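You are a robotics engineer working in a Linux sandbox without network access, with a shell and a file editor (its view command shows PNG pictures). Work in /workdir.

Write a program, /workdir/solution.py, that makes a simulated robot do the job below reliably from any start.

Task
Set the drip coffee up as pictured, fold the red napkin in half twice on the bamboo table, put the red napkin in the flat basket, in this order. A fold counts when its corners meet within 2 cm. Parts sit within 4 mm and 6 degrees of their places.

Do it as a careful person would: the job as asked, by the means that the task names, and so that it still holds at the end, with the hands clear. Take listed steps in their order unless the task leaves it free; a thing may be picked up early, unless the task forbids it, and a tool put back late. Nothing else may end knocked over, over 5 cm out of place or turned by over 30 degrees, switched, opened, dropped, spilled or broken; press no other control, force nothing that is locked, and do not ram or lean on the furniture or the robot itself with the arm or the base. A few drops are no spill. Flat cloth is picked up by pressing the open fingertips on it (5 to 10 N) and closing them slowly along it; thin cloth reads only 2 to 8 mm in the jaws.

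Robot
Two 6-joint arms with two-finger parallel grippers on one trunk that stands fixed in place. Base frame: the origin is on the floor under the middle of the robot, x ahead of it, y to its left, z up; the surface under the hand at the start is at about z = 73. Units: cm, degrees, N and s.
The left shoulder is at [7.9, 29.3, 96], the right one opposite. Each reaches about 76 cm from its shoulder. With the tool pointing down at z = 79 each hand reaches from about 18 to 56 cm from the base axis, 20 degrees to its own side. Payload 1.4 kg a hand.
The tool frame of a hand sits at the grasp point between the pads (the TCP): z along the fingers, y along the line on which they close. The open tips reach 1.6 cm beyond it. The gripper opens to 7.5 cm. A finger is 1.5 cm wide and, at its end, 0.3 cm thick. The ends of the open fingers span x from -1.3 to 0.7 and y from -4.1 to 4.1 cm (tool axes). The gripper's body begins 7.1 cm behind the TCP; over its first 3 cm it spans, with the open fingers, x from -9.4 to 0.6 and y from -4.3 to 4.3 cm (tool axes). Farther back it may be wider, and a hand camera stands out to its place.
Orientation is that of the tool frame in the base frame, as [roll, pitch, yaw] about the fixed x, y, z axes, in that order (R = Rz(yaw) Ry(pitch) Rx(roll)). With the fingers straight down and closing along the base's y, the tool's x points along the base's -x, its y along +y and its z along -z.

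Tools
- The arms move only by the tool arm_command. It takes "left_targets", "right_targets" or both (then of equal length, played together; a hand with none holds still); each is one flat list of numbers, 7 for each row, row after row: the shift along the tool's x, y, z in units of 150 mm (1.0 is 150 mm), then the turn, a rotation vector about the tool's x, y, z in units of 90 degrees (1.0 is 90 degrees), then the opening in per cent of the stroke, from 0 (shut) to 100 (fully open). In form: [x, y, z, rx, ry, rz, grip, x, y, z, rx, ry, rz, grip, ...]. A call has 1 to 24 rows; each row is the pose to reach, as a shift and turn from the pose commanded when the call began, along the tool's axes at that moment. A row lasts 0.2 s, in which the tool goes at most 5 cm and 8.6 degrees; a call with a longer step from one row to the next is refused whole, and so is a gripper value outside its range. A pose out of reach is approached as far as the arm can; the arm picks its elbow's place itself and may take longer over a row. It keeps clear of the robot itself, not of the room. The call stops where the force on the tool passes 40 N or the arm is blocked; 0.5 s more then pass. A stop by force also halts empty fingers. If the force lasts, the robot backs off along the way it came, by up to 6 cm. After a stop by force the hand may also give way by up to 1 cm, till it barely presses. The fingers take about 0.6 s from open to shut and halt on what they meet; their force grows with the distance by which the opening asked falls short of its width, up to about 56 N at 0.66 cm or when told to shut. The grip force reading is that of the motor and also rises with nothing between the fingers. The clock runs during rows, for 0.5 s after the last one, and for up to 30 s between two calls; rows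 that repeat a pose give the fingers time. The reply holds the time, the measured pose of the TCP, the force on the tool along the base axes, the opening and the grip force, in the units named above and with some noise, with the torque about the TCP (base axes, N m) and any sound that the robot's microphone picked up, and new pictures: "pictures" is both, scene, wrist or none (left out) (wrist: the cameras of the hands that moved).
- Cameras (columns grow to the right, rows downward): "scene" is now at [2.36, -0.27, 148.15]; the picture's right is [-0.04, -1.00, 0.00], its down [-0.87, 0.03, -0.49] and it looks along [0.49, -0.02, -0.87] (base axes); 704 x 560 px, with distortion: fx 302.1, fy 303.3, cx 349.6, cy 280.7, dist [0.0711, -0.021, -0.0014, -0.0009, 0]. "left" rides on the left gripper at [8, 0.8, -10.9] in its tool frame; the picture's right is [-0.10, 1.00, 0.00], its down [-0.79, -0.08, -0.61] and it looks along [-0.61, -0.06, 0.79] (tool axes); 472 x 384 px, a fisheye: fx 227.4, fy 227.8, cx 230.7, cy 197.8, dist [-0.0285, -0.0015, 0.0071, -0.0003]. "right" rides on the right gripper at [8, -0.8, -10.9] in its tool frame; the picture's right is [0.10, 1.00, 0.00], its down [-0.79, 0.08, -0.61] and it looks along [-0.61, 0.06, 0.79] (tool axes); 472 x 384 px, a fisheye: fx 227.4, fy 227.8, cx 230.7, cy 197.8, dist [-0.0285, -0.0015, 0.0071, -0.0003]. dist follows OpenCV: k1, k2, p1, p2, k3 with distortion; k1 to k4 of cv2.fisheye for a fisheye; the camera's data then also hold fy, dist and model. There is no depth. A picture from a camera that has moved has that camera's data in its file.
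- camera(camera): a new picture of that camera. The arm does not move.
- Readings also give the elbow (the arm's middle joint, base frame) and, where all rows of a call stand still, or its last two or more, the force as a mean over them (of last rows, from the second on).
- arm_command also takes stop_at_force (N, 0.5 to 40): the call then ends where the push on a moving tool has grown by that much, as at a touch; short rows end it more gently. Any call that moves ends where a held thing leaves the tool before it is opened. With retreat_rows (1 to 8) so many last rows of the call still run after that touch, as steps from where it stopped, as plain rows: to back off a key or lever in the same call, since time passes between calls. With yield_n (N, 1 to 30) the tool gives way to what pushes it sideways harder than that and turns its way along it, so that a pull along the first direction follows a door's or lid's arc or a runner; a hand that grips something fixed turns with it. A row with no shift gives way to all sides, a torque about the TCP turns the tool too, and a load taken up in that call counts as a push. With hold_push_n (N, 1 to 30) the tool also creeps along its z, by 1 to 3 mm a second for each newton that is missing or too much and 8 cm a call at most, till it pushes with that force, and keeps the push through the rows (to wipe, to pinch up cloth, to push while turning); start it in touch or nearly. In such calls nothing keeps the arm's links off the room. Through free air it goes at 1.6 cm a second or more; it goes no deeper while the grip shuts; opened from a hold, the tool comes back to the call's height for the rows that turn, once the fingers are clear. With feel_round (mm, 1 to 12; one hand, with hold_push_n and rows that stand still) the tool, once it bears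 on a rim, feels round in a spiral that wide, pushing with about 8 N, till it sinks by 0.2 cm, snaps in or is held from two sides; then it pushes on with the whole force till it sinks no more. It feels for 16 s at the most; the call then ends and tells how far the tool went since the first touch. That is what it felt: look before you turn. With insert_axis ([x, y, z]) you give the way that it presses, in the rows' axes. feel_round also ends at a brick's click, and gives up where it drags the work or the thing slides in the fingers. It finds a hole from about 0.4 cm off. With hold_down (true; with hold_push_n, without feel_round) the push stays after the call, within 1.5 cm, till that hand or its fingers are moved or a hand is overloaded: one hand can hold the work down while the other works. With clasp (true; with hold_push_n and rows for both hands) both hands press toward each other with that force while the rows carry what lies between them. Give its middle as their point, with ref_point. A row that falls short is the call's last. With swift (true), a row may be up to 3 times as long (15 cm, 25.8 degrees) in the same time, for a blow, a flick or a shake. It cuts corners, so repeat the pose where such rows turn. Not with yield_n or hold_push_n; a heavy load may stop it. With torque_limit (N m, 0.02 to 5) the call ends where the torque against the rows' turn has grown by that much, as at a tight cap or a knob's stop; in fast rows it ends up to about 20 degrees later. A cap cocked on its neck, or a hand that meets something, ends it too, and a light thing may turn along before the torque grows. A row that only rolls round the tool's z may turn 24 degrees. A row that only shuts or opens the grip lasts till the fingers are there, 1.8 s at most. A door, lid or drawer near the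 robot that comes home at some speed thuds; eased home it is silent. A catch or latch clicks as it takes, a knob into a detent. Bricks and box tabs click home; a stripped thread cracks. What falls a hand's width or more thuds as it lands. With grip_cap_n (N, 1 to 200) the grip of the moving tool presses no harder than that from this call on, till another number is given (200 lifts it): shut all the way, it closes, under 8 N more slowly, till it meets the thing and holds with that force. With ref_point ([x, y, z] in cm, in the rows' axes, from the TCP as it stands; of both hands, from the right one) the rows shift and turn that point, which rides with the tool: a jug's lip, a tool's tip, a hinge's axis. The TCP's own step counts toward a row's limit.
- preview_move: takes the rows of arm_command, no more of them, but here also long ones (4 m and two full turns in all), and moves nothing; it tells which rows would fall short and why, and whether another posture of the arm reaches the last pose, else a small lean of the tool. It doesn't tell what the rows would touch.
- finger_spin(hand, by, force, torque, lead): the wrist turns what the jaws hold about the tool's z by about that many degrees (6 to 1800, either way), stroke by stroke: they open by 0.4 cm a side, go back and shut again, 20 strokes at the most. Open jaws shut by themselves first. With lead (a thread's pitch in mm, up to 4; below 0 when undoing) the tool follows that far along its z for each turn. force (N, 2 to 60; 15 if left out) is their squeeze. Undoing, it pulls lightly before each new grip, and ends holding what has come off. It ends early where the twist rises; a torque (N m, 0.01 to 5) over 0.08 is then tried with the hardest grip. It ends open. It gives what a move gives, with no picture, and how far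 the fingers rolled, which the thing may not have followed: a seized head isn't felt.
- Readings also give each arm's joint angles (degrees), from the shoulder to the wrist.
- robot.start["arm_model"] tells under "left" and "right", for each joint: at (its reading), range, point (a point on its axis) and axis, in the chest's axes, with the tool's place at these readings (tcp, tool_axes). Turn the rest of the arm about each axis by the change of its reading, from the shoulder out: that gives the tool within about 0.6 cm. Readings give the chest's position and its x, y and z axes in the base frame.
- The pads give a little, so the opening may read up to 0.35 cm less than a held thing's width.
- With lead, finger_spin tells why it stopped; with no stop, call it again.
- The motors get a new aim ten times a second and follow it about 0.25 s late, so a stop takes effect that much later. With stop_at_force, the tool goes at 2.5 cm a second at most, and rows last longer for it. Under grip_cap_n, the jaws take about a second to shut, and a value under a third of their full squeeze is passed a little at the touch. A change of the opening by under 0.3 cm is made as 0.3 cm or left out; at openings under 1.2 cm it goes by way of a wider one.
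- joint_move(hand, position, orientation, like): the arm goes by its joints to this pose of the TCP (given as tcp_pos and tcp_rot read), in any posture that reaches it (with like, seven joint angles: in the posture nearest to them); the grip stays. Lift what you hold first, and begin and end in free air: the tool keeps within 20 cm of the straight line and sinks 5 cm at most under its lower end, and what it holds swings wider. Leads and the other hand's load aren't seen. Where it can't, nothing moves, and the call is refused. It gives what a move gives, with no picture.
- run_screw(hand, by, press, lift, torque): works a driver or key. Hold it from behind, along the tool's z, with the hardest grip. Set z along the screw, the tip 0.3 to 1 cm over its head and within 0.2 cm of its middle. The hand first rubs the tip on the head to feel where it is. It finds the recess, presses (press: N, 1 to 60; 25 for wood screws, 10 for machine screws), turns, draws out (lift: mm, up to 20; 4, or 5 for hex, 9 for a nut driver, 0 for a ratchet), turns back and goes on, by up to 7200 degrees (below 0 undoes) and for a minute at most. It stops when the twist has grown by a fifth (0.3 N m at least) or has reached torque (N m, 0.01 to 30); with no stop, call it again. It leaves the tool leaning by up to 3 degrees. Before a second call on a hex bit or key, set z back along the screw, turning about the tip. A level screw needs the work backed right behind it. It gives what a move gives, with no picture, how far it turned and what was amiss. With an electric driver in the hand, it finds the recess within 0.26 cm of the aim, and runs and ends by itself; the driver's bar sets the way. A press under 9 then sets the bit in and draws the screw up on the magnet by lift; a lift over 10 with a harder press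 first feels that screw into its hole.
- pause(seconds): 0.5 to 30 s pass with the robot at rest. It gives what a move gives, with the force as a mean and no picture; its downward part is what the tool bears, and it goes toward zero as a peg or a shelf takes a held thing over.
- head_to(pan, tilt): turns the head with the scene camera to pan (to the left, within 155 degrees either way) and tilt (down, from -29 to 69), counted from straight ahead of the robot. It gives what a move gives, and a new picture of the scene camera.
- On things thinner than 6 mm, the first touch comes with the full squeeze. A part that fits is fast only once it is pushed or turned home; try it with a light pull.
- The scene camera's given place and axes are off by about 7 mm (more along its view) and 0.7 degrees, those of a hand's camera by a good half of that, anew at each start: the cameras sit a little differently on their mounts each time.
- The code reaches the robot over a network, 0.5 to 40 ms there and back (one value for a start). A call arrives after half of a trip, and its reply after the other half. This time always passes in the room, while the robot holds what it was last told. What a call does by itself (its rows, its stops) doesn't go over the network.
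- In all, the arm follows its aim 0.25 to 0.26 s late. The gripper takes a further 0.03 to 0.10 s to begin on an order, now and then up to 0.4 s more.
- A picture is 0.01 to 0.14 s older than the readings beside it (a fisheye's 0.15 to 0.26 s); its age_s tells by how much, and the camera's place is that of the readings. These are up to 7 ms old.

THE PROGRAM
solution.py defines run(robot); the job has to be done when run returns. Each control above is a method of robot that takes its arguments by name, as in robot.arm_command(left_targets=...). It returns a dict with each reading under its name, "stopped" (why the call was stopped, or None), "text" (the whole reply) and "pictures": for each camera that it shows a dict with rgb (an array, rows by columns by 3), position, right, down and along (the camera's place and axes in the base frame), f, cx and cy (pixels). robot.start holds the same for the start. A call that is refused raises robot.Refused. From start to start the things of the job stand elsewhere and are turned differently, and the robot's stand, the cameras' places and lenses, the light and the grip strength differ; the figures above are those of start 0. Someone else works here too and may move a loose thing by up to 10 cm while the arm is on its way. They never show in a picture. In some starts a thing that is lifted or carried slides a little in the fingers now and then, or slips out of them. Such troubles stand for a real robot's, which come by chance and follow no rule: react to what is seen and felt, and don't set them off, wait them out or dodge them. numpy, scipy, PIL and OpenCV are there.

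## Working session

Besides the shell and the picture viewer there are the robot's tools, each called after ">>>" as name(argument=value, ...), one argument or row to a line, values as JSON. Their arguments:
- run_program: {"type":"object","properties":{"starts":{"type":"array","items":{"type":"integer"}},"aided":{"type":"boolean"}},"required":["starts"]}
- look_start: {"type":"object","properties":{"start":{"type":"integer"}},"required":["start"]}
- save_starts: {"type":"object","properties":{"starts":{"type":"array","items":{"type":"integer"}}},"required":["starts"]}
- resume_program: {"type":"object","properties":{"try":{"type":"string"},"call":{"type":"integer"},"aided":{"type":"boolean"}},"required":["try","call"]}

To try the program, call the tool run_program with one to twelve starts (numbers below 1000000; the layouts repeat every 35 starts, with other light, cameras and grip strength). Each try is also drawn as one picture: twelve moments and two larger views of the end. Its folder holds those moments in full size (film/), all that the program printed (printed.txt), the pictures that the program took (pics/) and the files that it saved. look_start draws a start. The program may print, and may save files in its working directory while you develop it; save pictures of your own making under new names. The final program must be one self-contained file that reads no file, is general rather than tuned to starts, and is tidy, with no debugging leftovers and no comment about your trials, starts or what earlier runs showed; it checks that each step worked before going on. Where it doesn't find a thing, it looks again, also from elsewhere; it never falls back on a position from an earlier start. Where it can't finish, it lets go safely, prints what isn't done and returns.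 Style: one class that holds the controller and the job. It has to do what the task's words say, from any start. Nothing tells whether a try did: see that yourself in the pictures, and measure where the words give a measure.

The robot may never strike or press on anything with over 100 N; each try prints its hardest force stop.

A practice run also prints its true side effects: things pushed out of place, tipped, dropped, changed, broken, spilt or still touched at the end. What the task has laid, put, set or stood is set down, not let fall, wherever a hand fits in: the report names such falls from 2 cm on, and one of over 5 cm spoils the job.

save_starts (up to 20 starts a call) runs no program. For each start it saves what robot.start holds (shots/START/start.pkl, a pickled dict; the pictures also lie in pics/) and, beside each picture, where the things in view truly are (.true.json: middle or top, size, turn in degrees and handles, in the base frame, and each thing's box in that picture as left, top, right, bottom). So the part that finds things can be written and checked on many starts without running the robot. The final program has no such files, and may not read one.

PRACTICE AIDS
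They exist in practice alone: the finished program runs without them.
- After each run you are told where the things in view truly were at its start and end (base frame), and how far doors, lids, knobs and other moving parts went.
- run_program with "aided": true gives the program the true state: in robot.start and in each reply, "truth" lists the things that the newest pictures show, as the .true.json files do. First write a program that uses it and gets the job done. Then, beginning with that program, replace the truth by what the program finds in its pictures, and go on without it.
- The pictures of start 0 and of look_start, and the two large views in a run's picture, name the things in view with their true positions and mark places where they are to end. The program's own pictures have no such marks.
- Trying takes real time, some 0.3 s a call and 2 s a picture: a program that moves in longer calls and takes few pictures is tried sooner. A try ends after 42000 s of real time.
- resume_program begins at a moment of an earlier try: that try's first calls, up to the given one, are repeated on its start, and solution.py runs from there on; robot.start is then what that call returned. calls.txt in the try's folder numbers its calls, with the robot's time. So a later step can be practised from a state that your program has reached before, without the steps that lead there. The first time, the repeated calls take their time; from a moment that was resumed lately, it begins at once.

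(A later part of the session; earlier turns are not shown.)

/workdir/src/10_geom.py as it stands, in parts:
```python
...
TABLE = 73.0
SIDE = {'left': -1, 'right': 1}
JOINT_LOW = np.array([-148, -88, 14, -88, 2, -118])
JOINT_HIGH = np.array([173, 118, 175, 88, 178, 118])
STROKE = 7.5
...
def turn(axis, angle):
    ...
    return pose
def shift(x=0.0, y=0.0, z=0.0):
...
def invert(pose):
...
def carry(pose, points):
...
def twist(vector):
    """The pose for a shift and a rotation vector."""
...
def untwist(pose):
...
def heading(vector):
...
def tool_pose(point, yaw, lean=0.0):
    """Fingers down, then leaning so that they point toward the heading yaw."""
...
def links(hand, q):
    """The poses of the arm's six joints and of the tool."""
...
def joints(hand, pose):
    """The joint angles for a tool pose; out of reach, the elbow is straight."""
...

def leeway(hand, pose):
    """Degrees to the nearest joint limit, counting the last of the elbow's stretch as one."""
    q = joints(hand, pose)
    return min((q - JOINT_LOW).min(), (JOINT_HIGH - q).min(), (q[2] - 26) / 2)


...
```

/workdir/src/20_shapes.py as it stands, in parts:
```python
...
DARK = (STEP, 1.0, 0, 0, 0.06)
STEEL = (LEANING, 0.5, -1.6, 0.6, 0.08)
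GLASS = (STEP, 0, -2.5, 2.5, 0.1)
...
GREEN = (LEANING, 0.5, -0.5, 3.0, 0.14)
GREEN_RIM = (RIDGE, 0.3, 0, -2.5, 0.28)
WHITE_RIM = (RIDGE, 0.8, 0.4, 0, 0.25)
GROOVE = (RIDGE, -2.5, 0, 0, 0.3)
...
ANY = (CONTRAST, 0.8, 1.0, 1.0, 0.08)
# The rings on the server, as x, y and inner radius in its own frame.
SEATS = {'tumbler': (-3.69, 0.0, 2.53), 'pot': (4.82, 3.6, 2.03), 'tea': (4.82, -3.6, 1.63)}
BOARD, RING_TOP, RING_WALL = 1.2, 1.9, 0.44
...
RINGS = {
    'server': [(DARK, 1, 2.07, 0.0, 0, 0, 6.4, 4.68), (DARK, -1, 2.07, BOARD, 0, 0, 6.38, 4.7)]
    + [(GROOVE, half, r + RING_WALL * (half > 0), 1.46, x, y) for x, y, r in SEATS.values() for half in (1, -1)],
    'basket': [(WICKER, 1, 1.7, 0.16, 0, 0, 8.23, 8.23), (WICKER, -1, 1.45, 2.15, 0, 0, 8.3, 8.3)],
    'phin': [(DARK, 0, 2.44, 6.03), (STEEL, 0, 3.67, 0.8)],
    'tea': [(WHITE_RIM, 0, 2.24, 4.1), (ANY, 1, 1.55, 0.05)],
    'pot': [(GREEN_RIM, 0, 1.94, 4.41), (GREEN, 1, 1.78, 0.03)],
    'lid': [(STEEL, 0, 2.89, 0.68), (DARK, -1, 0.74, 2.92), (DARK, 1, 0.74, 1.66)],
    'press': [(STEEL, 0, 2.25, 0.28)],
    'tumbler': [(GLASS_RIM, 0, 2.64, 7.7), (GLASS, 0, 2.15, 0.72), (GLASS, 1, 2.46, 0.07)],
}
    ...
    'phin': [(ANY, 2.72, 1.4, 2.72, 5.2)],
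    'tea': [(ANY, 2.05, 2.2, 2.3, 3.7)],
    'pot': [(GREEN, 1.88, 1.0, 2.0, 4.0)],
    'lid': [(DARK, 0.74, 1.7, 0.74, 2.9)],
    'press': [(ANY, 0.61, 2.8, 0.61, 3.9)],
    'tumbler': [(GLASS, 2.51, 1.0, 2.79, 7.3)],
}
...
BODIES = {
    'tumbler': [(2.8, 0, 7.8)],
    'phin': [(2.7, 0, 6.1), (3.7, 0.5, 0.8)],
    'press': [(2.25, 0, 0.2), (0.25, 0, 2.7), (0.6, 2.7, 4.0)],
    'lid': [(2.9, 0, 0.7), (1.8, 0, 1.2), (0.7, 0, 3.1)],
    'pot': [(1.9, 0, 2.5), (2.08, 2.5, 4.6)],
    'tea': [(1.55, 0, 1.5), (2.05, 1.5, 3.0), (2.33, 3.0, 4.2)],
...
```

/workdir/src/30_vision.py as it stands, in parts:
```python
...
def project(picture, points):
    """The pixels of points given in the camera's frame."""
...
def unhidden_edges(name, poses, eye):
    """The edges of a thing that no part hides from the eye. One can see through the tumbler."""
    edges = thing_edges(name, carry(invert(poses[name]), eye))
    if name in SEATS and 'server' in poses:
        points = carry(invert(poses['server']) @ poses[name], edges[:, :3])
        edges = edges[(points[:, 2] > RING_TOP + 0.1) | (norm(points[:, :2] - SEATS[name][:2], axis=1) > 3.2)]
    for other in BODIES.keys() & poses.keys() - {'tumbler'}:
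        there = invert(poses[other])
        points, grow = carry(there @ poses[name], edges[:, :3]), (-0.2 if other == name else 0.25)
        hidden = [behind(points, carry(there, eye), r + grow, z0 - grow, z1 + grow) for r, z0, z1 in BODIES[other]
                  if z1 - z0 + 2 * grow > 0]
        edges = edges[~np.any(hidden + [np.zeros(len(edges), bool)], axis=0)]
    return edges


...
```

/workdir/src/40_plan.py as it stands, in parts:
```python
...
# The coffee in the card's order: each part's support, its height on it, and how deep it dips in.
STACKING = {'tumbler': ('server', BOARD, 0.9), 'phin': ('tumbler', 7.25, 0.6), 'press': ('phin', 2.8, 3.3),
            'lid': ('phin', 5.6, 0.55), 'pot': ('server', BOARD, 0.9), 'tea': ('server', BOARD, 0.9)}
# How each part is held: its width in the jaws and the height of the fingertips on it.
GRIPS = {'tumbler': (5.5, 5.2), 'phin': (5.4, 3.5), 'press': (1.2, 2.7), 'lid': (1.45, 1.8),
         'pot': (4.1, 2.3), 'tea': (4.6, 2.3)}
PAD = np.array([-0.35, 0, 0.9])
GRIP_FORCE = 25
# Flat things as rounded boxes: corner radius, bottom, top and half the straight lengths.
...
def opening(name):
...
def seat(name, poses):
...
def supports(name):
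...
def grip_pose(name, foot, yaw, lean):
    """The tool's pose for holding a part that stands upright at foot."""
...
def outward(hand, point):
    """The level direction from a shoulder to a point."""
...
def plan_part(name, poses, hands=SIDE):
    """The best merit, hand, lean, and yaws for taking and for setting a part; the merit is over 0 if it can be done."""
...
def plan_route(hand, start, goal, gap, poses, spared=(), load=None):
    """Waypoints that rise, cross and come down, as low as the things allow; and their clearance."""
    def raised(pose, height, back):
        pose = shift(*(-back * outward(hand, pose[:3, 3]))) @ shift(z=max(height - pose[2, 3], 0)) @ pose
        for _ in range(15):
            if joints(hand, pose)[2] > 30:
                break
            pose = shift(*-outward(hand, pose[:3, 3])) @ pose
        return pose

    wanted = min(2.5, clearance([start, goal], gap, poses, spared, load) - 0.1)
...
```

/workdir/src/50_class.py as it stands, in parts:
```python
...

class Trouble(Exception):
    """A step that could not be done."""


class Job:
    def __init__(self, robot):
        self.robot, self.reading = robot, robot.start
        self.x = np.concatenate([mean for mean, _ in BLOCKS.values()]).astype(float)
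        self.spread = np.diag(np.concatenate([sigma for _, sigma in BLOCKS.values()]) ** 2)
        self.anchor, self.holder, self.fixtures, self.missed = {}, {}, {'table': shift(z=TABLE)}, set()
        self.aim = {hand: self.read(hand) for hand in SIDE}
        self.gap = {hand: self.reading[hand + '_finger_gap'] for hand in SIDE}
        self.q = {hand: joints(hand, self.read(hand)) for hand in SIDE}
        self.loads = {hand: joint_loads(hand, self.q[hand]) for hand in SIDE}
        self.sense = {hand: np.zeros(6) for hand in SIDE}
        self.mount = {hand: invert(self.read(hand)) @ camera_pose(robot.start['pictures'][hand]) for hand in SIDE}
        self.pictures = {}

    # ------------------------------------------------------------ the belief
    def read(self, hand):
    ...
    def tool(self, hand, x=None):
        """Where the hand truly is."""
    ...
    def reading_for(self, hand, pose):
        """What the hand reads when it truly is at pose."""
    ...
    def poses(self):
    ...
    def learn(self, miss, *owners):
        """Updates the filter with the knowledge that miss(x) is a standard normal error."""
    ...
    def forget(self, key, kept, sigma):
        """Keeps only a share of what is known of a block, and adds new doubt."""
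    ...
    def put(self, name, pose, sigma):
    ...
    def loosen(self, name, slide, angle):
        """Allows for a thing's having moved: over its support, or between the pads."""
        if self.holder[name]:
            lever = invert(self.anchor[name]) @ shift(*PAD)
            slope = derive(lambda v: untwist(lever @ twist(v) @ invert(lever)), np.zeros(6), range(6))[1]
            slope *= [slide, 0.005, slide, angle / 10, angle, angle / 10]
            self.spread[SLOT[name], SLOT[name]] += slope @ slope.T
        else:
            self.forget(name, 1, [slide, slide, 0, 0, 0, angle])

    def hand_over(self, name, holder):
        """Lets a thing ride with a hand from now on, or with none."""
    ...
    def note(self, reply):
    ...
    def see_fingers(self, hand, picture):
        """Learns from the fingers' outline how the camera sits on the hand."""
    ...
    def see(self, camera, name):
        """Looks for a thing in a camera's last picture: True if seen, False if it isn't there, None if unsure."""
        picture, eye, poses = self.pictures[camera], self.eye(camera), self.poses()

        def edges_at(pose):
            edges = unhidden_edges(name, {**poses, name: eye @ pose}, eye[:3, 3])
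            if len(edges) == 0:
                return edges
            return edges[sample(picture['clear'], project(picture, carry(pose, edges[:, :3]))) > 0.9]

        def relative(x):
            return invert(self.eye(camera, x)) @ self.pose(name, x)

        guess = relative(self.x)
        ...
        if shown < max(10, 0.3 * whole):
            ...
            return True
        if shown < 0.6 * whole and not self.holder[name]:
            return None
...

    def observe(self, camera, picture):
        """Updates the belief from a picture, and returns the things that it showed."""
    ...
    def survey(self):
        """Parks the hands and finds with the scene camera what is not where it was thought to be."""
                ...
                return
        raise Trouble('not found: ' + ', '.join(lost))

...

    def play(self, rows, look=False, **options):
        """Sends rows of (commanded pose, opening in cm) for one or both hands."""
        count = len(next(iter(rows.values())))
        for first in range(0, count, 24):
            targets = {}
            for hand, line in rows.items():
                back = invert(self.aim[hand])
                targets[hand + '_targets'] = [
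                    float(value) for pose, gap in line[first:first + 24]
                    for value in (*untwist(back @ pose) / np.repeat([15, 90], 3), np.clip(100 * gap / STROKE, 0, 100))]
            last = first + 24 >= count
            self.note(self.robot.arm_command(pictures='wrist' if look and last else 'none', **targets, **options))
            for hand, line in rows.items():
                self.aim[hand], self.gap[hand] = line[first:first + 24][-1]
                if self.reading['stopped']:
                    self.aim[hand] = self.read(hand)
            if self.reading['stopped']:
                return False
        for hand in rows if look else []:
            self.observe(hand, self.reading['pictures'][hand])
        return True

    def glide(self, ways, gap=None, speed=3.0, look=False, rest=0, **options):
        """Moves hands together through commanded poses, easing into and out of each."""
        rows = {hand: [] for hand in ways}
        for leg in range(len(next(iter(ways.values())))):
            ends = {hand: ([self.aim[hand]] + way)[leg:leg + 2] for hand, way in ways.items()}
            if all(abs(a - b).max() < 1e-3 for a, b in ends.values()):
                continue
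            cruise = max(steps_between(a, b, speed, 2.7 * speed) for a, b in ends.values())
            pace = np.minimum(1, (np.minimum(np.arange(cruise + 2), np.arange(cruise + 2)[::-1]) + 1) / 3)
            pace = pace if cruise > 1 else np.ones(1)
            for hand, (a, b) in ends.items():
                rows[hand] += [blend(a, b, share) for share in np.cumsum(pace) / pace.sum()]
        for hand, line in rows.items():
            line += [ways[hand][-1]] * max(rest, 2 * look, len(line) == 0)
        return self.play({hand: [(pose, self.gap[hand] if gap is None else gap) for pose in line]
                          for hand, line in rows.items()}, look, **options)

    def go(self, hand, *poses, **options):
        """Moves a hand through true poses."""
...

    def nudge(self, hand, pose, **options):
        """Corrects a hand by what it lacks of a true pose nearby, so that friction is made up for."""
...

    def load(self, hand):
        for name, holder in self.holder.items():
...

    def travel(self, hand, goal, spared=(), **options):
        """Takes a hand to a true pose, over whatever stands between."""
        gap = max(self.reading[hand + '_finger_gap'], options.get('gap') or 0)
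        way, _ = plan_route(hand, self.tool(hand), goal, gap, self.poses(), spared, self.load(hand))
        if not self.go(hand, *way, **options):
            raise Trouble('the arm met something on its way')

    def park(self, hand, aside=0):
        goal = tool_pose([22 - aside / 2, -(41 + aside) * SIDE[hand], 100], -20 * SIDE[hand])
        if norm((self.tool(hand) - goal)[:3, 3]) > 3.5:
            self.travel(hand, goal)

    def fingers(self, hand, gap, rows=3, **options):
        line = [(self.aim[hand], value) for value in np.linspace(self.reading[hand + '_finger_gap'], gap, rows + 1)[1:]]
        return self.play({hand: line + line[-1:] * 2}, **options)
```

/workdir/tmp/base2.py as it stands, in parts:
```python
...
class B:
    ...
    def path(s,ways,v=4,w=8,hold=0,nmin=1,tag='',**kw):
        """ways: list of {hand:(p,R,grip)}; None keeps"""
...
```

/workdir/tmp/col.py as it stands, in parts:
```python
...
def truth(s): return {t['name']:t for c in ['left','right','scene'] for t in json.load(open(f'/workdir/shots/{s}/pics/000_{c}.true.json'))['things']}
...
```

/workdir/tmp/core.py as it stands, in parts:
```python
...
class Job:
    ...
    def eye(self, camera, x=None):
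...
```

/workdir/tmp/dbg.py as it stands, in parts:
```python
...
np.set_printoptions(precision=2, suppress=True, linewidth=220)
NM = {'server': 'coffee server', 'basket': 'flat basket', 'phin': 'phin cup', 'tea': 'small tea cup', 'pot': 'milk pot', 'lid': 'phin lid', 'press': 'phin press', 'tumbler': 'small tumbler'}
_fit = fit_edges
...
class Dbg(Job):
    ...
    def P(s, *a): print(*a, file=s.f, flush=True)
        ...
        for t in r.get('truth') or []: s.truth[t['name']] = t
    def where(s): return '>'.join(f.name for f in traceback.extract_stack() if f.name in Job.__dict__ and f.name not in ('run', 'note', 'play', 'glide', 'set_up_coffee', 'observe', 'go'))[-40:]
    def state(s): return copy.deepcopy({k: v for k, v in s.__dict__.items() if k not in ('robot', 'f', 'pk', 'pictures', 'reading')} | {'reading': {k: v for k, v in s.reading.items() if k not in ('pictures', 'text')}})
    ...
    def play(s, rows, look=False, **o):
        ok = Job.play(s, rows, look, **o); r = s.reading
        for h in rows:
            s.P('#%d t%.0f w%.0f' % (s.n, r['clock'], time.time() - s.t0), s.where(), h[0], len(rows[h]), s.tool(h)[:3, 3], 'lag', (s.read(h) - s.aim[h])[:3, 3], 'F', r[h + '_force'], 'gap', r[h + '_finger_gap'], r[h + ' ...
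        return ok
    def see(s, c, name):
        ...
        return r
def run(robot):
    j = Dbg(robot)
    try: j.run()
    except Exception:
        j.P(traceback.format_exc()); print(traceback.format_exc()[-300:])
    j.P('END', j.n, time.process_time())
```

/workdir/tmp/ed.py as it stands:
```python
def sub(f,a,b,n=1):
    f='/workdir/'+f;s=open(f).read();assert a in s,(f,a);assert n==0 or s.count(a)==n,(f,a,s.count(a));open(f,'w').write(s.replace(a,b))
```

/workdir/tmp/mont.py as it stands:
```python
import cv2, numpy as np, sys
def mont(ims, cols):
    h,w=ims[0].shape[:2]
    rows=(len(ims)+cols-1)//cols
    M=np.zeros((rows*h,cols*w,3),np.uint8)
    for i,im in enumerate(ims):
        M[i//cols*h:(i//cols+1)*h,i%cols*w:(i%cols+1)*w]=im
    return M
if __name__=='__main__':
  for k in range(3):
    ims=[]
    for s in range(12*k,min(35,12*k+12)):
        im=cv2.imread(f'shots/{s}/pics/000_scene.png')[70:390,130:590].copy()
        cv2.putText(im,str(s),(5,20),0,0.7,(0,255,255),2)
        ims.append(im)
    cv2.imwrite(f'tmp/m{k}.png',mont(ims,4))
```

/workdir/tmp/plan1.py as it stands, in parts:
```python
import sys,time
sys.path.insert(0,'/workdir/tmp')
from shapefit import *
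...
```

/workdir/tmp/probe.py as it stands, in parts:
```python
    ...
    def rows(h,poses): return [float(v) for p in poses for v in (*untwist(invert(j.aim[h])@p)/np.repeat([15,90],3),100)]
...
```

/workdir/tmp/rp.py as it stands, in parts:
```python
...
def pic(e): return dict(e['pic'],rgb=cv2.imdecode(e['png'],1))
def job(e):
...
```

```bash
cd /workdir; python3 - <<'E'
import sys;sys.path.insert(0,'tmp')
from ed import sub
f='src/20_shapes.py'
sub(f,"{'tumbler': (-3.69, 0.0, 2.53), 'pot': (4.82, 3.6, 2.03), 'tea': (4.82, -3.6, 1.63)}","{'tumbler': (-3.69, 0.0, 2.55), 'pot': (4.81, 3.6, 2.0), 'tea': (4.81, -3.6, 1.63)}")
sub(f,"[(DARK, 1, 2.07, 0.0, 0, 0, 6.4, 4.68), (DARK, -1, 2.07, BOARD, 0, 0, 6.38, 4.7)]","[(DARK, 1, 2.03, 0.0, 0, 0, 6.43, 4.69), (DARK, -1, 2.05, 1.03, 0, 0, 6.4, 4.73)]")
sub(f,"    + [(GROOVE, half, r + RING_WALL * (half > 0), 1.46, x, y) for x, y, r in SEATS.values() for half in (1, -1)],",
"    + [(GROOVE, 1, r + RING_WALL, 1.44, x, y) for x, y, r in SEATS.values()]\n    + [(GROOVE, -1, r, 1.54, x, y) for x, y, r in SEATS.values()],")
sub(f,"(DARK, 0, 2.44, 6.03), (STEEL, 0, 3.67, 0.8)","(DARK, 0, 2.44, 6.05), (STEEL, 0, 3.68, 0.81)")
sub(f,"(WHITE_RIM, 0, 2.24, 4.1), (ANY, 1, 1.55, 0.05)","(WHITE_RIM, 0, 2.24, 4.13), (ANY, 1, 1.57, 0.07)")
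sub(f,"(GREEN_RIM, 0, 1.94, 4.41), (GREEN, 1, 1.78, 0.03)","(GREEN_RIM, 0, 1.94, 4.48), (GREEN, 1, 1.72, -0.05)")
sub(f,"(STEEL, 0, 2.89, 0.68), (DARK, -1, 0.74, 2.92), (DARK, 1, 0.74, 1.66)","(STEEL, 0, 2.9, 0.73), (DARK, -1, 0.74, 2.91), (DARK, 1, 0.74, 1.65)")
sub(f,"(STEEL, 0, 2.25, 0.28)","(STEEL, 0, 2.29, 0.27)")
sub(f,"(GLASS, 0, 2.15, 0.72)","(GLASS, 0, 2.17, 0.73)")
sub(f,"(GREEN, 1.88, 1.0, 2.0, 4.0)","(GREEN, 1.83, 1.0, 2.0, 4.0)")
sub(f,"(ANY, 2.05, 2.2, 2.3, 3.7)","(ANY, 2.08, 2.2, 2.32, 3.7)")
sub(f,"(GLASS, 2.51, 1.0, 2.79, 7.3)","(GLASS, 2.52, 1.0, 2.78, 7.3)")
sub(f,"'pot': [(1.9, 0, 2.5), (2.08, 2.5, 4.6)]","'pot': [(2.08, 0, 4.6)]")
f='src/30_vision.py'
sub(f,"BODIES.keys() & poses.keys() - {'tumbler'}:","BODIES.keys() & poses.keys() - {'tumbler'}.intersection([name]):")
sub(f,"One can see through the tumbler.","The tumbler hides nothing of itself.")
f='src/10_geom.py'
sub(f,'''def leeway(hand, pose):
    """Degrees to the nearest joint limit, counting the last of the elbow's stretch as one."""
    q = joints(hand, pose)
    return min((q - JOINT_LOW).min(), (JOINT_HIGH - q).min(), (q[2] - 26) / 2)
''','''def body_room(hand, q):
    """How far the wrist and the hand keep from the robot's own cross beam and shoulder post."""
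    chain = links(hand, q)
    points = np.vstack([chain[3][:3, 3], chain[4][:3, 3], carry(chain[6], [[-4.4, 0, -9], [-2, 0, -3], [7, 0, -11]])])
    beam = norm(np.maximum(abs(points - [0, 0, 83.2]) - [15, 42.5, 0.45], 0), axis=1)
    post = np.hypot(norm(points[:, :2] - [6, -30 * SIDE[hand]], axis=1) - 4, np.maximum(abs(points[:, 2] - 92) - 7, 0))
    return (np.minimum(beam, post) - [6.5, 8.5, 8.8, 7, 4.4]).min()


def leeway(hand, pose):
    """Degrees to the nearest joint limit; the last of the elbow's stretch and the robot's body count as limits."""
    q = joints(hand, pose)
    return min((q - JOINT_LOW).min(), (JOINT_HIGH - q).min(), (q[2] - 26) / 2, 2 * body_room(hand, q) - 2)
''')
f='src/40_plan.py'
sub(f,"""STACKING = {'tumbler': ('server', BOARD, 0.9), 'phin': ('tumbler', 7.25, 0.6), 'press': ('phin', 2.8, 3.3),
            'lid': ('phin', 5.6, 0.55), 'pot': ('server', BOARD, 0.9), 'tea': ('server', BOARD, 0.9)}""",
"""STACKING = {'tumbler': ('server', BOARD, 0.7), 'phin': ('tumbler', 7.25, 0.55), 'press': ('phin', 1.95, 4.15),
            'lid': ('phin', 5.4, 0.7), 'pot': ('server', BOARD, 0.7), 'tea': ('server', BOARD, 0.7)}""")
sub(f,"GRIP_FORCE = 25","GRIP_FORCE = 35")
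sub(f,"""        pose = shift(*(-back * outward(hand, pose[:3, 3]))) @ shift(z=max(height - pose[2, 3], 0)) @ pose
        for _ in range(15):
            if joints(hand, pose)[2] > 30:
                break
            pose = shift(*-outward(hand, pose[:3, 3])) @ pose
        return pose
""","""        low, out = pose[2, 3], outward(hand, pose[:3, 3])
        pose = shift(*-back * out) @ shift(z=max(height - low, 0)) @ pose
        for _ in range(20):
            q = joints(hand, pose)
            step = (float(body_room(hand, q) < 2.5) - (q[2] < 30)) * out - [0, 0, q[3] > 85 and pose[2, 3] > low + 1]
            if not step.any():
                break
            pose = shift(*step) @ pose
        return pose
""")
f='src/50_class.py'
sub(f,'''class Trouble(Exception):
    """A step that could not be done."""


class Job:
''','''class Job:
    """A step that can't be done raises RuntimeError; the job then lets go, looks again and tries anew."""

''')
sub(f,"        self.pictures = {}\n","        self.pictures, self.seen, self.placed, self.adrift = {}, set(), [], set()\n")
sub(f,"""        else:
            self.forget(name, 1, [slide, slide, 0, 0, 0, angle])
""","""        elif self.pose(name)[2, 3] > TABLE + 0.6:
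            self.forget(name, 1, [slide / 2, slide / 2, slide / 2, angle, angle, 0])
        else:
            self.forget(name, 1, [slide, slide, 0, 0, 0, angle])
""")
sub(f,"        if shown < 0.6 * whole and not self.holder[name]:","        if name in self.placed or shown < 0.6 * whole and not self.holder[name]:")
sub(f,"raise Trouble(","raise RuntimeError(",0)
s=open(f).read()
a=s.index("    def play(");b=s.index("    def glide(")
s=s[:a]+'''    def play(self, rows, look=False, **options):
        """Sends rows of (commanded pose, opening in cm) for one or both hands; tells whether all of them ran."""
        count = len(next(iter(rows.values())))
        for first in range(0, count, 24):
            targets = {}
            for hand, line in rows.items():
                back = invert(self.aim[hand])
                targets[hand + '_targets'] = [
                    float(value) for pose, gap in line[first:first + 24]
                    for value in (*untwist(back @ pose) / np.repeat([15, 90], 3), np.clip(100 * gap / STROKE, 0, 100))]
            last = first + 24 >= count
            self.note(self.robot.arm_command(pictures='wrist' if look and last else 'none', **targets, **options))
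            cut = self.reading['stopped'] or 'out of reach' in self.reading['text']
            for hand, line in rows.items():
                self.aim[hand], self.gap[hand] = line[first:first + 24][-1]
                if cut or 'hold_push_n' in options:
                    self.aim[hand] = self.read(hand)
                    self.adrift.add(hand)
            for name, holder in self.holder.items():
                if holder and self.gap[holder] == 0 and not self.holds(holder, name):
                    self.hand_over(name, None)
                    self.put(name, shift(*self.pose(name)[:2, 3], TABLE), [2, 2, 0.02, 0.1, 0.1, 3])
                    self.missed.add(name)
                    raise RuntimeError(f'the {name} slipped out of the fingers')
            if cut:
                return False
        for hand in rows if look else []:
            self.observe(hand, self.reading['pictures'][hand])
        return True

    def settle(self, hand):
        """Makes the commanded pose known again after a call that left it unknown. For free air only."""
        if hand in self.adrift:
            self.aim[hand] = self.read(hand)
            self.note(self.robot.joint_move(hand=hand, position=self.reading[hand + '_tcp_pos'],
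                                            orientation=self.reading[hand + '_tcp_rot'],
                                            like=self.reading[hand + '_joint angles']))
            self.adrift.discard(hand)

'''+s[b:]
a=s.index("    def nudge(");b=s.index("    def load(")
s=s[:a]+'''    def nudge(self, hand, pose, wiggle=0.0, **options):
        """Corrects a hand by what it lacks of a true pose nearby, so that friction is made up for.

        The command never lies more than a light push under the hand. A wiggle circles round it on the way.
        """
        wanted = self.reading_for(hand, pose)
        lead = untwist(invert(wanted) @ self.aim[hand] @ invert(self.tool(hand)) @ pose)
        lead *= np.repeat([min(1, 1.0 / (norm(lead[:3]) + 1e-9)), min(1, 1.0 / (norm(lead[3:]) + 1e-9))], 3)
        aim = wanted @ twist(lead)
        aim[2, 3] = max(aim[2, 3], self.read(hand)[2, 3] - 1.1)
        if wiggle:
            phases = np.linspace(0, np.pi, 22)
            way = [shift(*wiggle * np.sin(a) ** 0.5 * turn(2, np.degrees(6 * a))[:2, 0]) @ aim for a in phases[:-1]]
            return self.play({hand: [(pose, self.gap[hand]) for pose in way + [aim] * 3]}, **options)
        return self.glide({hand: [aim]}, **{'speed': 0.7, **options})

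'''+s[b:]
a=s.index("    def travel(");b=s.index("    def fingers(")
s=s[:a]+'''    def travel(self, hand, goal, spared=(), **options):
        """Takes a hand to a true pose, over whatever stands between."""
        gap = max(self.reading[hand + '_finger_gap'], options.get('gap') or 0)
        way, _ = plan_route(hand, self.tool(hand), goal, gap, self.poses(), spared, self.load(hand))
        if hand in self.adrift:
            self.go(hand, way.pop(0))
            self.settle(hand)
        if not self.go(hand, *way, **options):
            raise RuntimeError('the arm did not get to where it was sent')

    def park(self, hand, aside=0):
        """Takes a hand out of the scene camera's way; what it holds stays upright."""
        goal = tool_pose([22 - aside / 2, -(41 + aside) * SIDE[hand], 100], -20 * SIDE[hand])
        if self.load(hand):
            lean = np.degrees(np.arccos(-self.tool(hand)[2, 2]))
            goal = tool_pose([28, -(50 + aside) * SIDE[hand], 93], -40 * SIDE[hand], lean)
        if norm((self.tool(hand) - goal)[:3, 3]) > 3.5:
            self.travel(hand, goal)

'''+s[b:]
open(f,'w').write(s)
E
cat > src/60_coffee.py <<'E'

    # ------------------------------------------------------------ the coffee

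    def off_seat(self, name):
        """A part's distance from its place, level and in height, and its tilt."""
        miss = invert(seat(name, self.poses())) @ self.pose(name)
        return norm(miss[:2, 3]), miss[2, 3], np.degrees(np.arccos(min(miss[2, 2], 1)))

    def between_pads(self, hand, name, x):
        held = invert(self.tool(hand, x)) @ self.pose(name, x)
        return np.array([carry(held, [0, 0, GRIPS[name][1] + 1])[1] / 0.06, held[1, 2] / np.radians(0.7)])

    def holds(self, hand, name):
        return abs(self.reading[hand + '_finger_gap'] - GRIPS[name][0]) < 0.7

    def withdraw(self, hand, rise, **options):
        """Draws a hand back from a thing: upward, and along the fingers where they lean."""
        start = self.tool(hand)
        back = -start[:3, 2] * [1, 1, 0]
        self.go(hand, shift(*(back * rise * 0.7)) @ shift(z=rise) @ start, speed=1.5, **options)

    def take(self, name, hand, yaw, lean):
        """Grips a part and lifts it a little."""
        def grip(rise=0.0):
            return shift(z=rise) @ grip_pose(name, self.pose(name)[:3, 3], yaw, lean)

        self.park('left' if hand == 'right' else 'right')
        above = BODIES[name][-1][2] - GRIPS[name][1] + 3
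        planned = self.pose(name)[:3, 3]
        self.travel(hand, grip(above), gap=opening(name), look=True)
        if name in self.missed or norm(self.pose(name)[:3, 3] - planned) > 1.5:
            raise RuntimeError(f'the {name} has been moved')
        self.go(hand, grip(above), grip(0.3), speed=1.5, look=True)
        for _ in range(5):
            if name not in self.missed and (abs(grip() - self.tool(hand))[:3, 3] < [0.2, 0.2, 0.3]).all():
                break
            self.nudge(hand, grip(), look=True)
        if name in self.missed or norm((grip() - self.tool(hand))[:3, 3]) > 0.7:
            raise RuntimeError(f'the {name} is not between the fingers')
        self.fingers(hand, GRIPS[name][0] + 0.5, 2, grip_cap_n=GRIP_FORCE)
        self.fingers(hand, 0, 1, grip_cap_n=GRIP_FORCE)
        if not self.holds(hand, name):
            raise RuntimeError(f'the fingers missed the {name}')
        self.forget(name, 1, [0.15, 0.15, 0.03, 1.5, 1.5, 0])
        self.learn(lambda x: self.between_pads(hand, name, x), hand, name)
        self.hand_over(name, hand)
        self.go(hand, shift(z=2) @ self.tool(hand), speed=1.0, look=True)

    def holding_at(self, hand, foot, yaw):
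        """The hand's pose that has the held part upright at foot."""
        back = invert(self.load(hand)[1])
        return shift(*foot) @ turn(2, yaw + 90 - heading(back[:2, 1])) @ back

    def let_go(self, name, hand, rest):
        """Opens the fingers on a part that should come to rest at the given pose, and looks at it."""
        self.fingers(hand, GRIPS[name][0] + 0.5, 3)
        self.put(name, rest, [0.12, 0.12, 0.1, 1.5, 1.5, 0])
        self.fingers(hand, min(GRIPS[name][0] + 1.3, STROKE), 2, look=True)
        self.withdraw(hand, BODIES[name][-1][2] - GRIPS[name][1] + 2, look=True)

    def set_down(self, name, hand, yaw):
        """Brings the held part over its place, lowers it in and lets go."""
        depth = STACKING[name][2]

        def over(rise):
            return self.holding_at(hand, seat(name, self.poses())[:3, 3] + [0, 0, rise], yaw)

        def step(rise, wiggle=0.0):
            for support in supports(name):
                self.loosen(support, 0.02 + wiggle / 5, 0.15)
            self.nudge(hand, over(rise), wiggle, look=True)
            return self.off_seat(name)[:2]

        self.travel(hand, over(depth + 2), supports(name), speed=2.0, look=True)
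        if 'server' in self.missed:
            self.survey()
            self.travel(hand, over(depth + 2), supports(name), speed=2.0, look=True)
        level, height, _ = self.off_seat(name)
        for attempt in range(4):
            for _ in range(7):
                if level < 0.1 and height < depth + 1.0:
                    break
                level, height = step(max(depth + 0.6, height - 0.7))
            stalls = 0
            while height > (0.5 if name == 'press' else 0.15) and stalls < (1 if height < 0.3 else 4):
                before = height
                level, height = step(max(height - 0.9, -0.2), 0.17 * max(stalls - 1 + attempt, 0) * (stalls > 0))
                stalls += height > before - 0.12
            if height < max(0.35, depth / 4):
                break
            level, height = step(depth + 1.2)
        else:
            raise RuntimeError(f'the {name} does not go into its place')
        self.let_go(name, hand, seat(name, self.poses()))

    def put_back(self, hand):
        """Stands a held part on a free spot of the table."""
        name = self.load(hand)[0]
        yaw, foot = heading(-self.tool(hand)[:2, 0]), self.origin
        self.travel(hand, self.holding_at(hand, foot + [0, 0, 1.5], yaw), speed=2.0, look=True)
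        for _ in range(5):
            if self.pose(name)[2, 3] > foot[2] + 0.15:
                self.nudge(hand, self.holding_at(hand, foot, yaw), look=True)
        self.let_go(name, hand, shift(*self.pose(name)[:2, 3], foot[2]))

    def place(self, name):
        merit, hand, lean, yaw_up, yaw_down = plan_part(name, self.poses())
        if merit < 0:
            raise RuntimeError(f'there is no room to handle the {name}')
        self.origin = self.pose(name)[:3, 3]
        self.take(name, hand, yaw_up, lean)
        self.set_down(name, hand, yaw_down)
        level, height, tilt = self.off_seat(name)
        if level > 0.3 or abs(height) > 0.35 or tilt > 4 or name in self.missed:
            raise RuntimeError(f'the {name} does not sit in its place')
        self.placed.append(name)

    def recover(self):
        """Lets go safely, takes the hands away and looks at everything again."""
        for hand in SIDE:
            if self.load(hand):
                self.put_back(hand)
            elif self.gap[hand] == 0:
                self.fingers(hand, min(self.reading[hand + '_finger_gap'] + 1.5, STROKE))
        self.survey()

    def attempt(self, step, *arguments):
        """Does a step of the job, trying again after troubles."""
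        for tries in range(6):
            try:
                if tries:
                    self.recover()
                return step(*arguments)
            except RuntimeError as trouble:
                print(trouble)
                last = trouble
        raise last

    def run(self):
        for hand in SIDE:
            self.see_fingers(hand, self.robot.start['pictures'][hand])
        self.attempt(self.survey)
        self.fixtures['card'] = shift(*self.pose('server')[:3, 3]) @ shift(14.5)
        for name in STACKING:
            self.attempt(self.place, name)
        for hand in SIDE:
            self.park(hand)


def run(robot):
    Job(robot).run()
E
python3 - <<'E'
import sys;sys.path.insert(0,'/workdir/tmp')
from ed import sub
sub('tmp/dbg.py',"('run', 'note', 'play', 'glide', 'set_up_coffee', 'observe', 'go')","('run', 'note', 'play', 'glide', 'attempt', 'place', 'step', 'observe', 'go')")
sub('tmp/dbg.py',"""        ok = Job.play(s, rows, look, **o); r = s.reading
        for h in rows:""","""        try: return Job.play(s, rows, look, **o)
        finally: s.report(rows)
    def report(s, rows):
        r = s.reading
        for h in rows:""")
sub('tmp/dbg.py',"(r['stopped'] or '')[:70])\n        return ok","(r['stopped'] or ''.join(str(v) for k, v in r.items() if 'out of reach' in k))[:90])")
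sub('tmp/dbg.py',"def run(robot):\n    j = Dbg(robot)","def run(robot):\n    j = Dbg(robot); import builtins\n    def pr(*a, **k):\n        if 'file' not in k: j.P('>>', *a)\n        builtins.print(*a, **k)\n    globals()['print'] = pr")
sub('tmp/dbg.py',"print(traceback.format_exc()[-300:])","print(traceback.format_exc()[-100:])")
E
./build.sh dbg; python3 -m pyflakes solution.py 2>/dev/null | head; cd tmp; cat plan1.py | head -20; timeout 550 python3 plan1.py | cut -c1-150
```

```text
import sys,time
sys.path.insert(0,'/workdir/tmp')
from shapefit import *
from col import truth
def layout(s):
    T=truth(s)
    for f in glob.glob('/workdir/runs/*/log.pkl'):
        if len(tposes(T))==8: break
        if int(f.split('start')[1].split('/')[0])%35==s:
            for tag,r,_ in pickle.load(open(f,'rb'))[:4]:
                for t in r.get('truth') or []: T.setdefault(t['name'],t)
    P=tposes(T);P['table']=shift(0,0,73);P['card']=shift(P['server'][0,3]+14.5,P['server'][1,3],73);return P
if __name__=='__main__':
  Ls={s:layout(s) for s in range(35)};pickle.dump(Ls,open('/workdir/tmp/layouts.pkl','wb'))
  for s,P in Ls.items():
    P=dict(P);line='%2d %4.1f %5.1f %4d '%(s,*P['server'][:2,3],heading(P['server'][:,0]));t=time.time()
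    for name in STACKING:
        if name in P:
            m,h,l,y0,y1=plan_part(name,P);line+='|%s %4.1f %s%2d %3d %3d'%(name[:2],m,(h or '-')[0],l,y0,y1)
        P[name]=seat(name,P)
 0 54.8  -5.6  -92 |tu  4.9 r26  43  29|ph  4.8 r26  57  29|pr  4.5 r30  73  29|li  4.4 r30  31  29|po  3.8 r42  85  50|te  4.3 r30  20  33 3s
 1 61.7 -20.1  -80 |tu  4.9 r26  27  13|ph  4.7 r26  17  13|pr  4.5 r34  49  13|li  4.4 r30  14  13|po  3.6 r50 -37  45|te  4.2 r34   2  44 2s
 2 61.3  -5.0  -93 |tu  4.7 r38  39  27|ph  4.5 l42 -70 -29|pr  4.1 r46  46  27|li  4.1 l46 -44 -29|po  3.9 r46  44  48|te  4.4 r34  19  31 2s
 3 61.6 -13.7  -80 |tu  4.9 r30  30  19|ph  4.7 r30  48  19|pr  4.4 r34  40  19|li  4.3 r34  20  19|po  3.6 r50  34  41|te  4.3 r38  11  41 2s
 4 67.0  -5.0  -83 |tu  4.4 l54 -33 -27|ph  4.3 l54 -52 -27|pr  3.9 r54  47  25|li  3.4 r50  28  25|po  3.6 r54  40  37|te  4.3 r38  15  38 1s
 5 70.4 -15.0  -79 |tu  4.3 r46  -9  16|ph  4.3 r50   7  16|pr  3.9 r54  27  16|li  3.8 r50  12  16|po -inf - 0   0   0|te  4.2 r42   3  38 1s
 6 56.1 -22.8  -94 |tu  5.0 r18  26   2|ph  4.8 r18  64   2|pr  4.6 r22  75  12|li  4.6 r22  10  12|po  3.7 r46 -53  42|te  4.2 r30  -3  33 2s
 7 51.9 -24.5  -72 |tu  5.2 r10  24   1|ph  4.9 r10  65   1|pr  4.6 r10  70  11|li  4.8 r10  10  11|po  2.2 r46 -86  42|te  4.0 r34 -65  49 2s
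 8 50.9 -15.8  -81 |tu  5.1 r18  39  21|ph  4.6 r10  69   1|pr  4.9 r14  64  21|li  4.7 r14  28  21|po -inf r50   0  41|te  4.3 r38  35  41 3s
 9 64.5 -24.0  -90 |tu  4.9 r30  20   9|ph  4.8 r34   9   9|pr  4.4 r38  26   9|li  4.3 r38   9   9|po  3.7 r46  -6  41|te  4.3 r42  -2  31 2s
10 65.5  -5.9 -104 |tu  4.4 l54 -33 -28|ph  4.3 l54 -50 -28|pr  3.8 r54  56  24|li  3.7 r50  16  24|po  3.9 r46  20  46|te  4.3 r30  16  20 1s
11 55.7  -7.2  -81 |tu  5.0 r22  43  28|ph  4.8 r26  57  28|pr  4.5 r30  71  28|li  4.4 r30  32  28|po  3.6 r50  74  49|te  4.3 r38  19  40 2s
12 61.4 -17.6  -85 |tu  4.9 r26  28  16|ph  4.8 r30  18  16|pr  4.4 r34  55  16|li  4.3 r34  14  16|po  3.6 r46 -55  47|te  4.2 r26   4  47 2s
13 58.0  -4.6  -87 |tu  4.9 r30  43  29|ph  4.8 r34  41  29|pr  4.4 r38  49  29|li  4.3 l38 -39 -30|po  3.8 r50  47  40|te  4.4 r38  25  32 2s
14 59.5 -14.0  -90 |tu  4.9 r26  29  20|ph  4.9 r30  27  20|pr  4.5 r34  37  20|li  4.3 r34  20  20|po  3.7 r46  61  41|te  4.2 r26  59  42 2s
15 60.5  -4.2  -93 |tu  4.7 r38  38  28|ph  4.6 r42  29  28|pr  4.2 r42  45  28|li  4.1 l46 -43 -29|po  3.9 r46  50  49|te  4.3 r30  16  32 2s
16 65.5 -25.1  -95 |tu  4.8 r34  17   8|ph  4.7 r38  10   8|pr  4.2 r42  25   8|li  4.3 r38   7   8|po  3.8 r46  -4  39|te  4.3 r34  -1  30 2s
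17 66.1 -21.6  -89 |tu  4.8 r34  22  11|ph  4.5 r38  36  11|pr  4.2 r42  27  11|li  4.1 r42   2  11|po  3.7 r50   4  33|te  4.3 r38   3  33 2s
18 67.1  -9.7  -75 |tu  4.5 r42  12  21|ph  4.4 r46  49  21|pr  4.0 r50  41  21|li  3.9 r50   2  21|po  1.9 r50  19  34|te  4.1 r38  13  44 1s
19 62.2 -14.0  -91 |tu  4.8 r30  37  19|ph  4.6 r34  62  19|pr  4.3 r38  66  19|li  4.2 r38  15  19|po  3.7 r46  68  40|te  4.2 r26  71  42 2s
20 54.5  -9.0  -90 |tu  5.0 r22  39  26|ph  5.0 r22  48  26|pr  4.7 r26  47  26|li  4.5 r26  31  26|po  3.8 r42  89  47|te  4.4 r38  21  29 3s
21 59.7 -15.0  -89 |tu  4.9 r26  25  19|ph  4.6 r26  59  19|pr  4.5 r34  34  19|li  4.4 r30  14  19|po  3.7 r46  26  40|te  4.3 r38   5  31 2s
22 64.7  -8.4  -95 |tu  4.6 r42  24  23|ph  4.3 r46  20  23|pr  4.0 r50  41  23|li  4.0 r46  14  23|po  3.9 r46  18  44|te  4.4 r38  16  27 2s
23 64.5 -23.6    3 |tu  5.0 r22  18   6|ph  4.9 r26  12   6|pr  4.6 r30  38   6|li  4.4 r30   7   6|po -inf - 0   0   0|te -inf - 0   0   0 2s
24 66.7 -19.1  -71 |tu  4.8 r34  23  13|ph  4.5 r38  10  13|pr  4.2 r42  33  13|li  4.2 r42  12  13|po  2.0 r50  -3  36|te  4.1 r42   3  45 2s
25 64.9 -10.9  -93 |tu  4.6 r42  32  21|ph  4.3 r42  24  21|pr  4.1 r46  36  21|li  4.0 r46   9  21|po  3.9 r46  12  42|te  4.4 r34  10  34 2s
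26 55.0 -18.4  -89 |tu  5.0 r18  31   7|ph  4.8 r18  62   7|pr  4.7 r22  61  17|li  4.6 r18  17  17|po  3.3 r42 -91  47|te  4.2 r30  46  38 3s
27 66.2 -21.4   91 |tu  4.8 r34  23   4|ph  4.7 r38  16   4|pr  4.2 r42  32   4|li  4.3 r38  13   4|po  4.3 r38   2 -36|te  2.0 r50   3 -28 2s
28 61.9  -2.4   81 |tu  4.8 r34  39  23|ph  4.7 r38  40  23|pr  4.3 r38  52  23|li  4.2 r38  23  23|po  4.5 l34 -55 -57|te  2.6 l50 -47 -35 2s
29 50.4 -17.5  -91 |tu  5.0 r22  34  20|ph  4.7 r10  65   0|pr  4.0 r10  70   0|li  4.7 r14  20  20|po  2.9 r42  86  49|te  4.2 r26  53  40 3s
30 65.9 -15.3  -85 |tu  4.6 r38  19  17|ph  4.6 r42  26  17|pr  4.1 r46  39  17|li  4.2 r42  19  17|po  3.7 r50  12  39|te  4.3 r38   0  39 2s
31 67.7 -15.9  -89 |tu  4.5 r42  13  16|ph  4.5 r46  17  16|pr  4.0 r50  27  16|li  4.1 r46  12  16|po  2.4 r46 -46  28|te  4.3 r34   3  39 1s
32 63.3 -13.0  -94 |tu  4.8 r34  37  19|ph  4.7 r38  27  19|pr  4.2 r42  53  19|li  4.1 r42  10  19|po  3.7 r42 -37  41|te  4.2 r22  61  43 2s
33 60.7 -21.8  -89 |tu  5.0 r22  31  12|ph  4.7 r26  55  12|pr  4.5 r30  69  12|li  4.4 r30  16  12|po  2.7 r42 -87  43|te  4.1 r26 -67  43 2s
34 60.2 -13.4  -90 |tu  4.9 r26  33  20|ph  4.9 r30  26  20|pr  4.5 r34  40  20|li  4.3 r34  20  20|po  3.8 r46  66  41|te  4.3 r34  10  33 2s
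```

```bash
cd /workdir/tmp; cat > t1.py <<'E'
from rp import *
from col import truth
ims=[]
for run in ('011_start6','011_start14'):
    L=load(run);T={}
    for e in L: T.update(e['state']['truth'])
    e=L[0];j=job(e);j.observe('scene',pic(e));im=pic(e)['rgb'][...,::-1].copy();im=cv2.resize(im,None,fx=2,fy=2)
    t=T['coffee leaflet'];F=shift(*t['centre'][:2],73)@turn(2,t['yaw']+90)
    for pt in ([-9.65,21,0],[-9.65,-21,0],[0,21,26.5],[0,-21,26.5]):
        u=project(j.pictures['scene'],carry(invert(j.eye('scene'))@F,pt))*2;cv2.circle(im,tuple(u.astype(int)),4,(0,0,255),-1)
    ims.append(im[100:600,450:1100])
cv2.imwrite('a.png',np.hstack(ims))
for s in range(35):
    T=truth(s)
    if 'coffee leaflet' in T and 'coffee server' in T: print(s,np.subtract(T['coffee leaflet']['centre'],T['coffee server']['centre'])[:2],T['coffee leaflet']['yaw'],end=' | ')
E
python3 t1.py
```

```text
6 [19.2 -0.6] -90.0 | 29 [22.2  0.7] -80.0 | 
```

View /workdir/tmp/a.png

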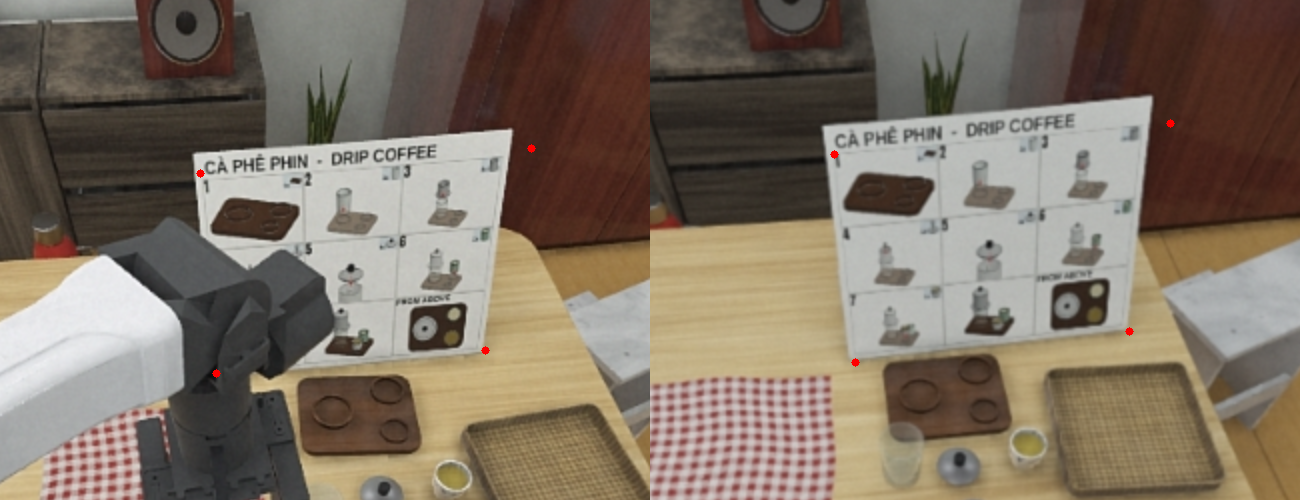

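```bash
cd /workdir/tmp; cat > t1.py <<'E'
from rp import *
for run,px in (('011_start6',[(193,153),(512,129)]),('011_start14',[(823-650,125),(1152-650,96)])):
    L=load(run);T={}
    for e in L: T.update(e['state']['truth'])
    e=L[0];j=job(e);j.observe('scene',pic(e));t=T['coffee leaflet'];F=shift(*t['centre'][:2],73)@turn(2,t['yaw']+90)
    print(np.subtract(t['centre'],T['coffee server']['centre']),t['yaw'])
    for d in (2,4,6,8,9.6): print(d,[project(j.pictures['scene'],carry(invert(j.eye('scene'))@F,[d,y,26.5]))*2-[450,100]-q for y,q in zip((21,-21),px)])
import re
for f in sorted(glob.glob('/workdir/runs/0*/log.pkl')):
    try:
        b=open(f,'rb').read();T={}
        if int(f[14:17])>=10:
            for e in load(f[14:-8]): T.update(e['state']['truth'])
        else:
            for tag,r,_ in pickle.loads(b):
                for t in r.get('truth') or []: T[t['name']]=t
        print(f[14:-8],np.subtract(T['coffee leaflet']['centre'],T['coffee server']['centre'])[:2],T['coffee leaflet']['yaw'],T['coffee server']['yaw'])
    except Exception as x: pass
E
python3 t1.py
```

```text
[19.2 -0.6 12.4] -90.0
2 [array([ 6.27, 10.54]), array([14.38, 10.05])]
4 [array([5.2 , 0.76]), array([9.4 , 0.83])]
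6 [array([ 4.15, -8.8 ]), array([ 4.55, -8.17])]
8 [array([  3.13, -18.13]), array([ -0.18, -16.97])]
9.6 [array([  2.33, -25.45]), array([ -3.88, -23.87])]
[18.5 -7.7 12.4] -88.0
2 [array([ 9.74, 19.84]), array([13.28, 17.7 ])]
4 [array([8.27, 9.94]), array([7.95, 8.54])]
6 [array([6.83, 0.27]), array([ 2.76, -0.42])]
8 [array([ 5.42, -9.19]), array([-2.32, -9.18])]
9.6 [array([  4.31, -16.6 ]), array([ -6.29, -16.05])]
003_start0 [22.3  0.3] -90.0 -92.0
004_start0 [22.3  0.3] -90.0 -92.0
004_start18 [21.8 -0.9] -92.0 -75.0
005_start19 [21.6  2.3] -93.0 -95.0
006_start19 [19.2  1.5] -93.0 -91.0
007_start19 [26.9  1.1] -93.0 -59.0
008_start39 [20.1 -5.8] -93.0 -83.0
008_start40 [22.6 -9. ] -90.0 -79.0
008_start42 [23.2  0.8] -97.0 -72.0
008_start58 [21.8 -2.7] -89.0 3.0
008_start62 [23.3 -1.6] -81.0 91.0
008_start63 [22.7 -1.1] -97.0 81.0
009_start1 [20.8  7.5] -91.0 -80.0
009_start12 [22.4  1.1] -97.0 -85.0
009_start21 [23.4 -2.5] -76.0 -89.0
009_start6 [19.2 -0.6] -90.0 -94.0
009_start7 [23.2  0.8] -97.0 -72.0
009_start9 [23.4 -8.5] -74.0 -90.0
010_start14 [18.5 -7.7] -88.0 -90.0
010_start6 [19.2 -0.6] -90.0 -94.0
011_start1 [20.9  7.5] -91.0 -79.0
011_start14 [18.5 -7.7] -88.0 -90.0
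011_start21 [23.4 -2.5] -76.0 -90.0
011_start6 [19.2 -0.6] -90.0 -94.0
```

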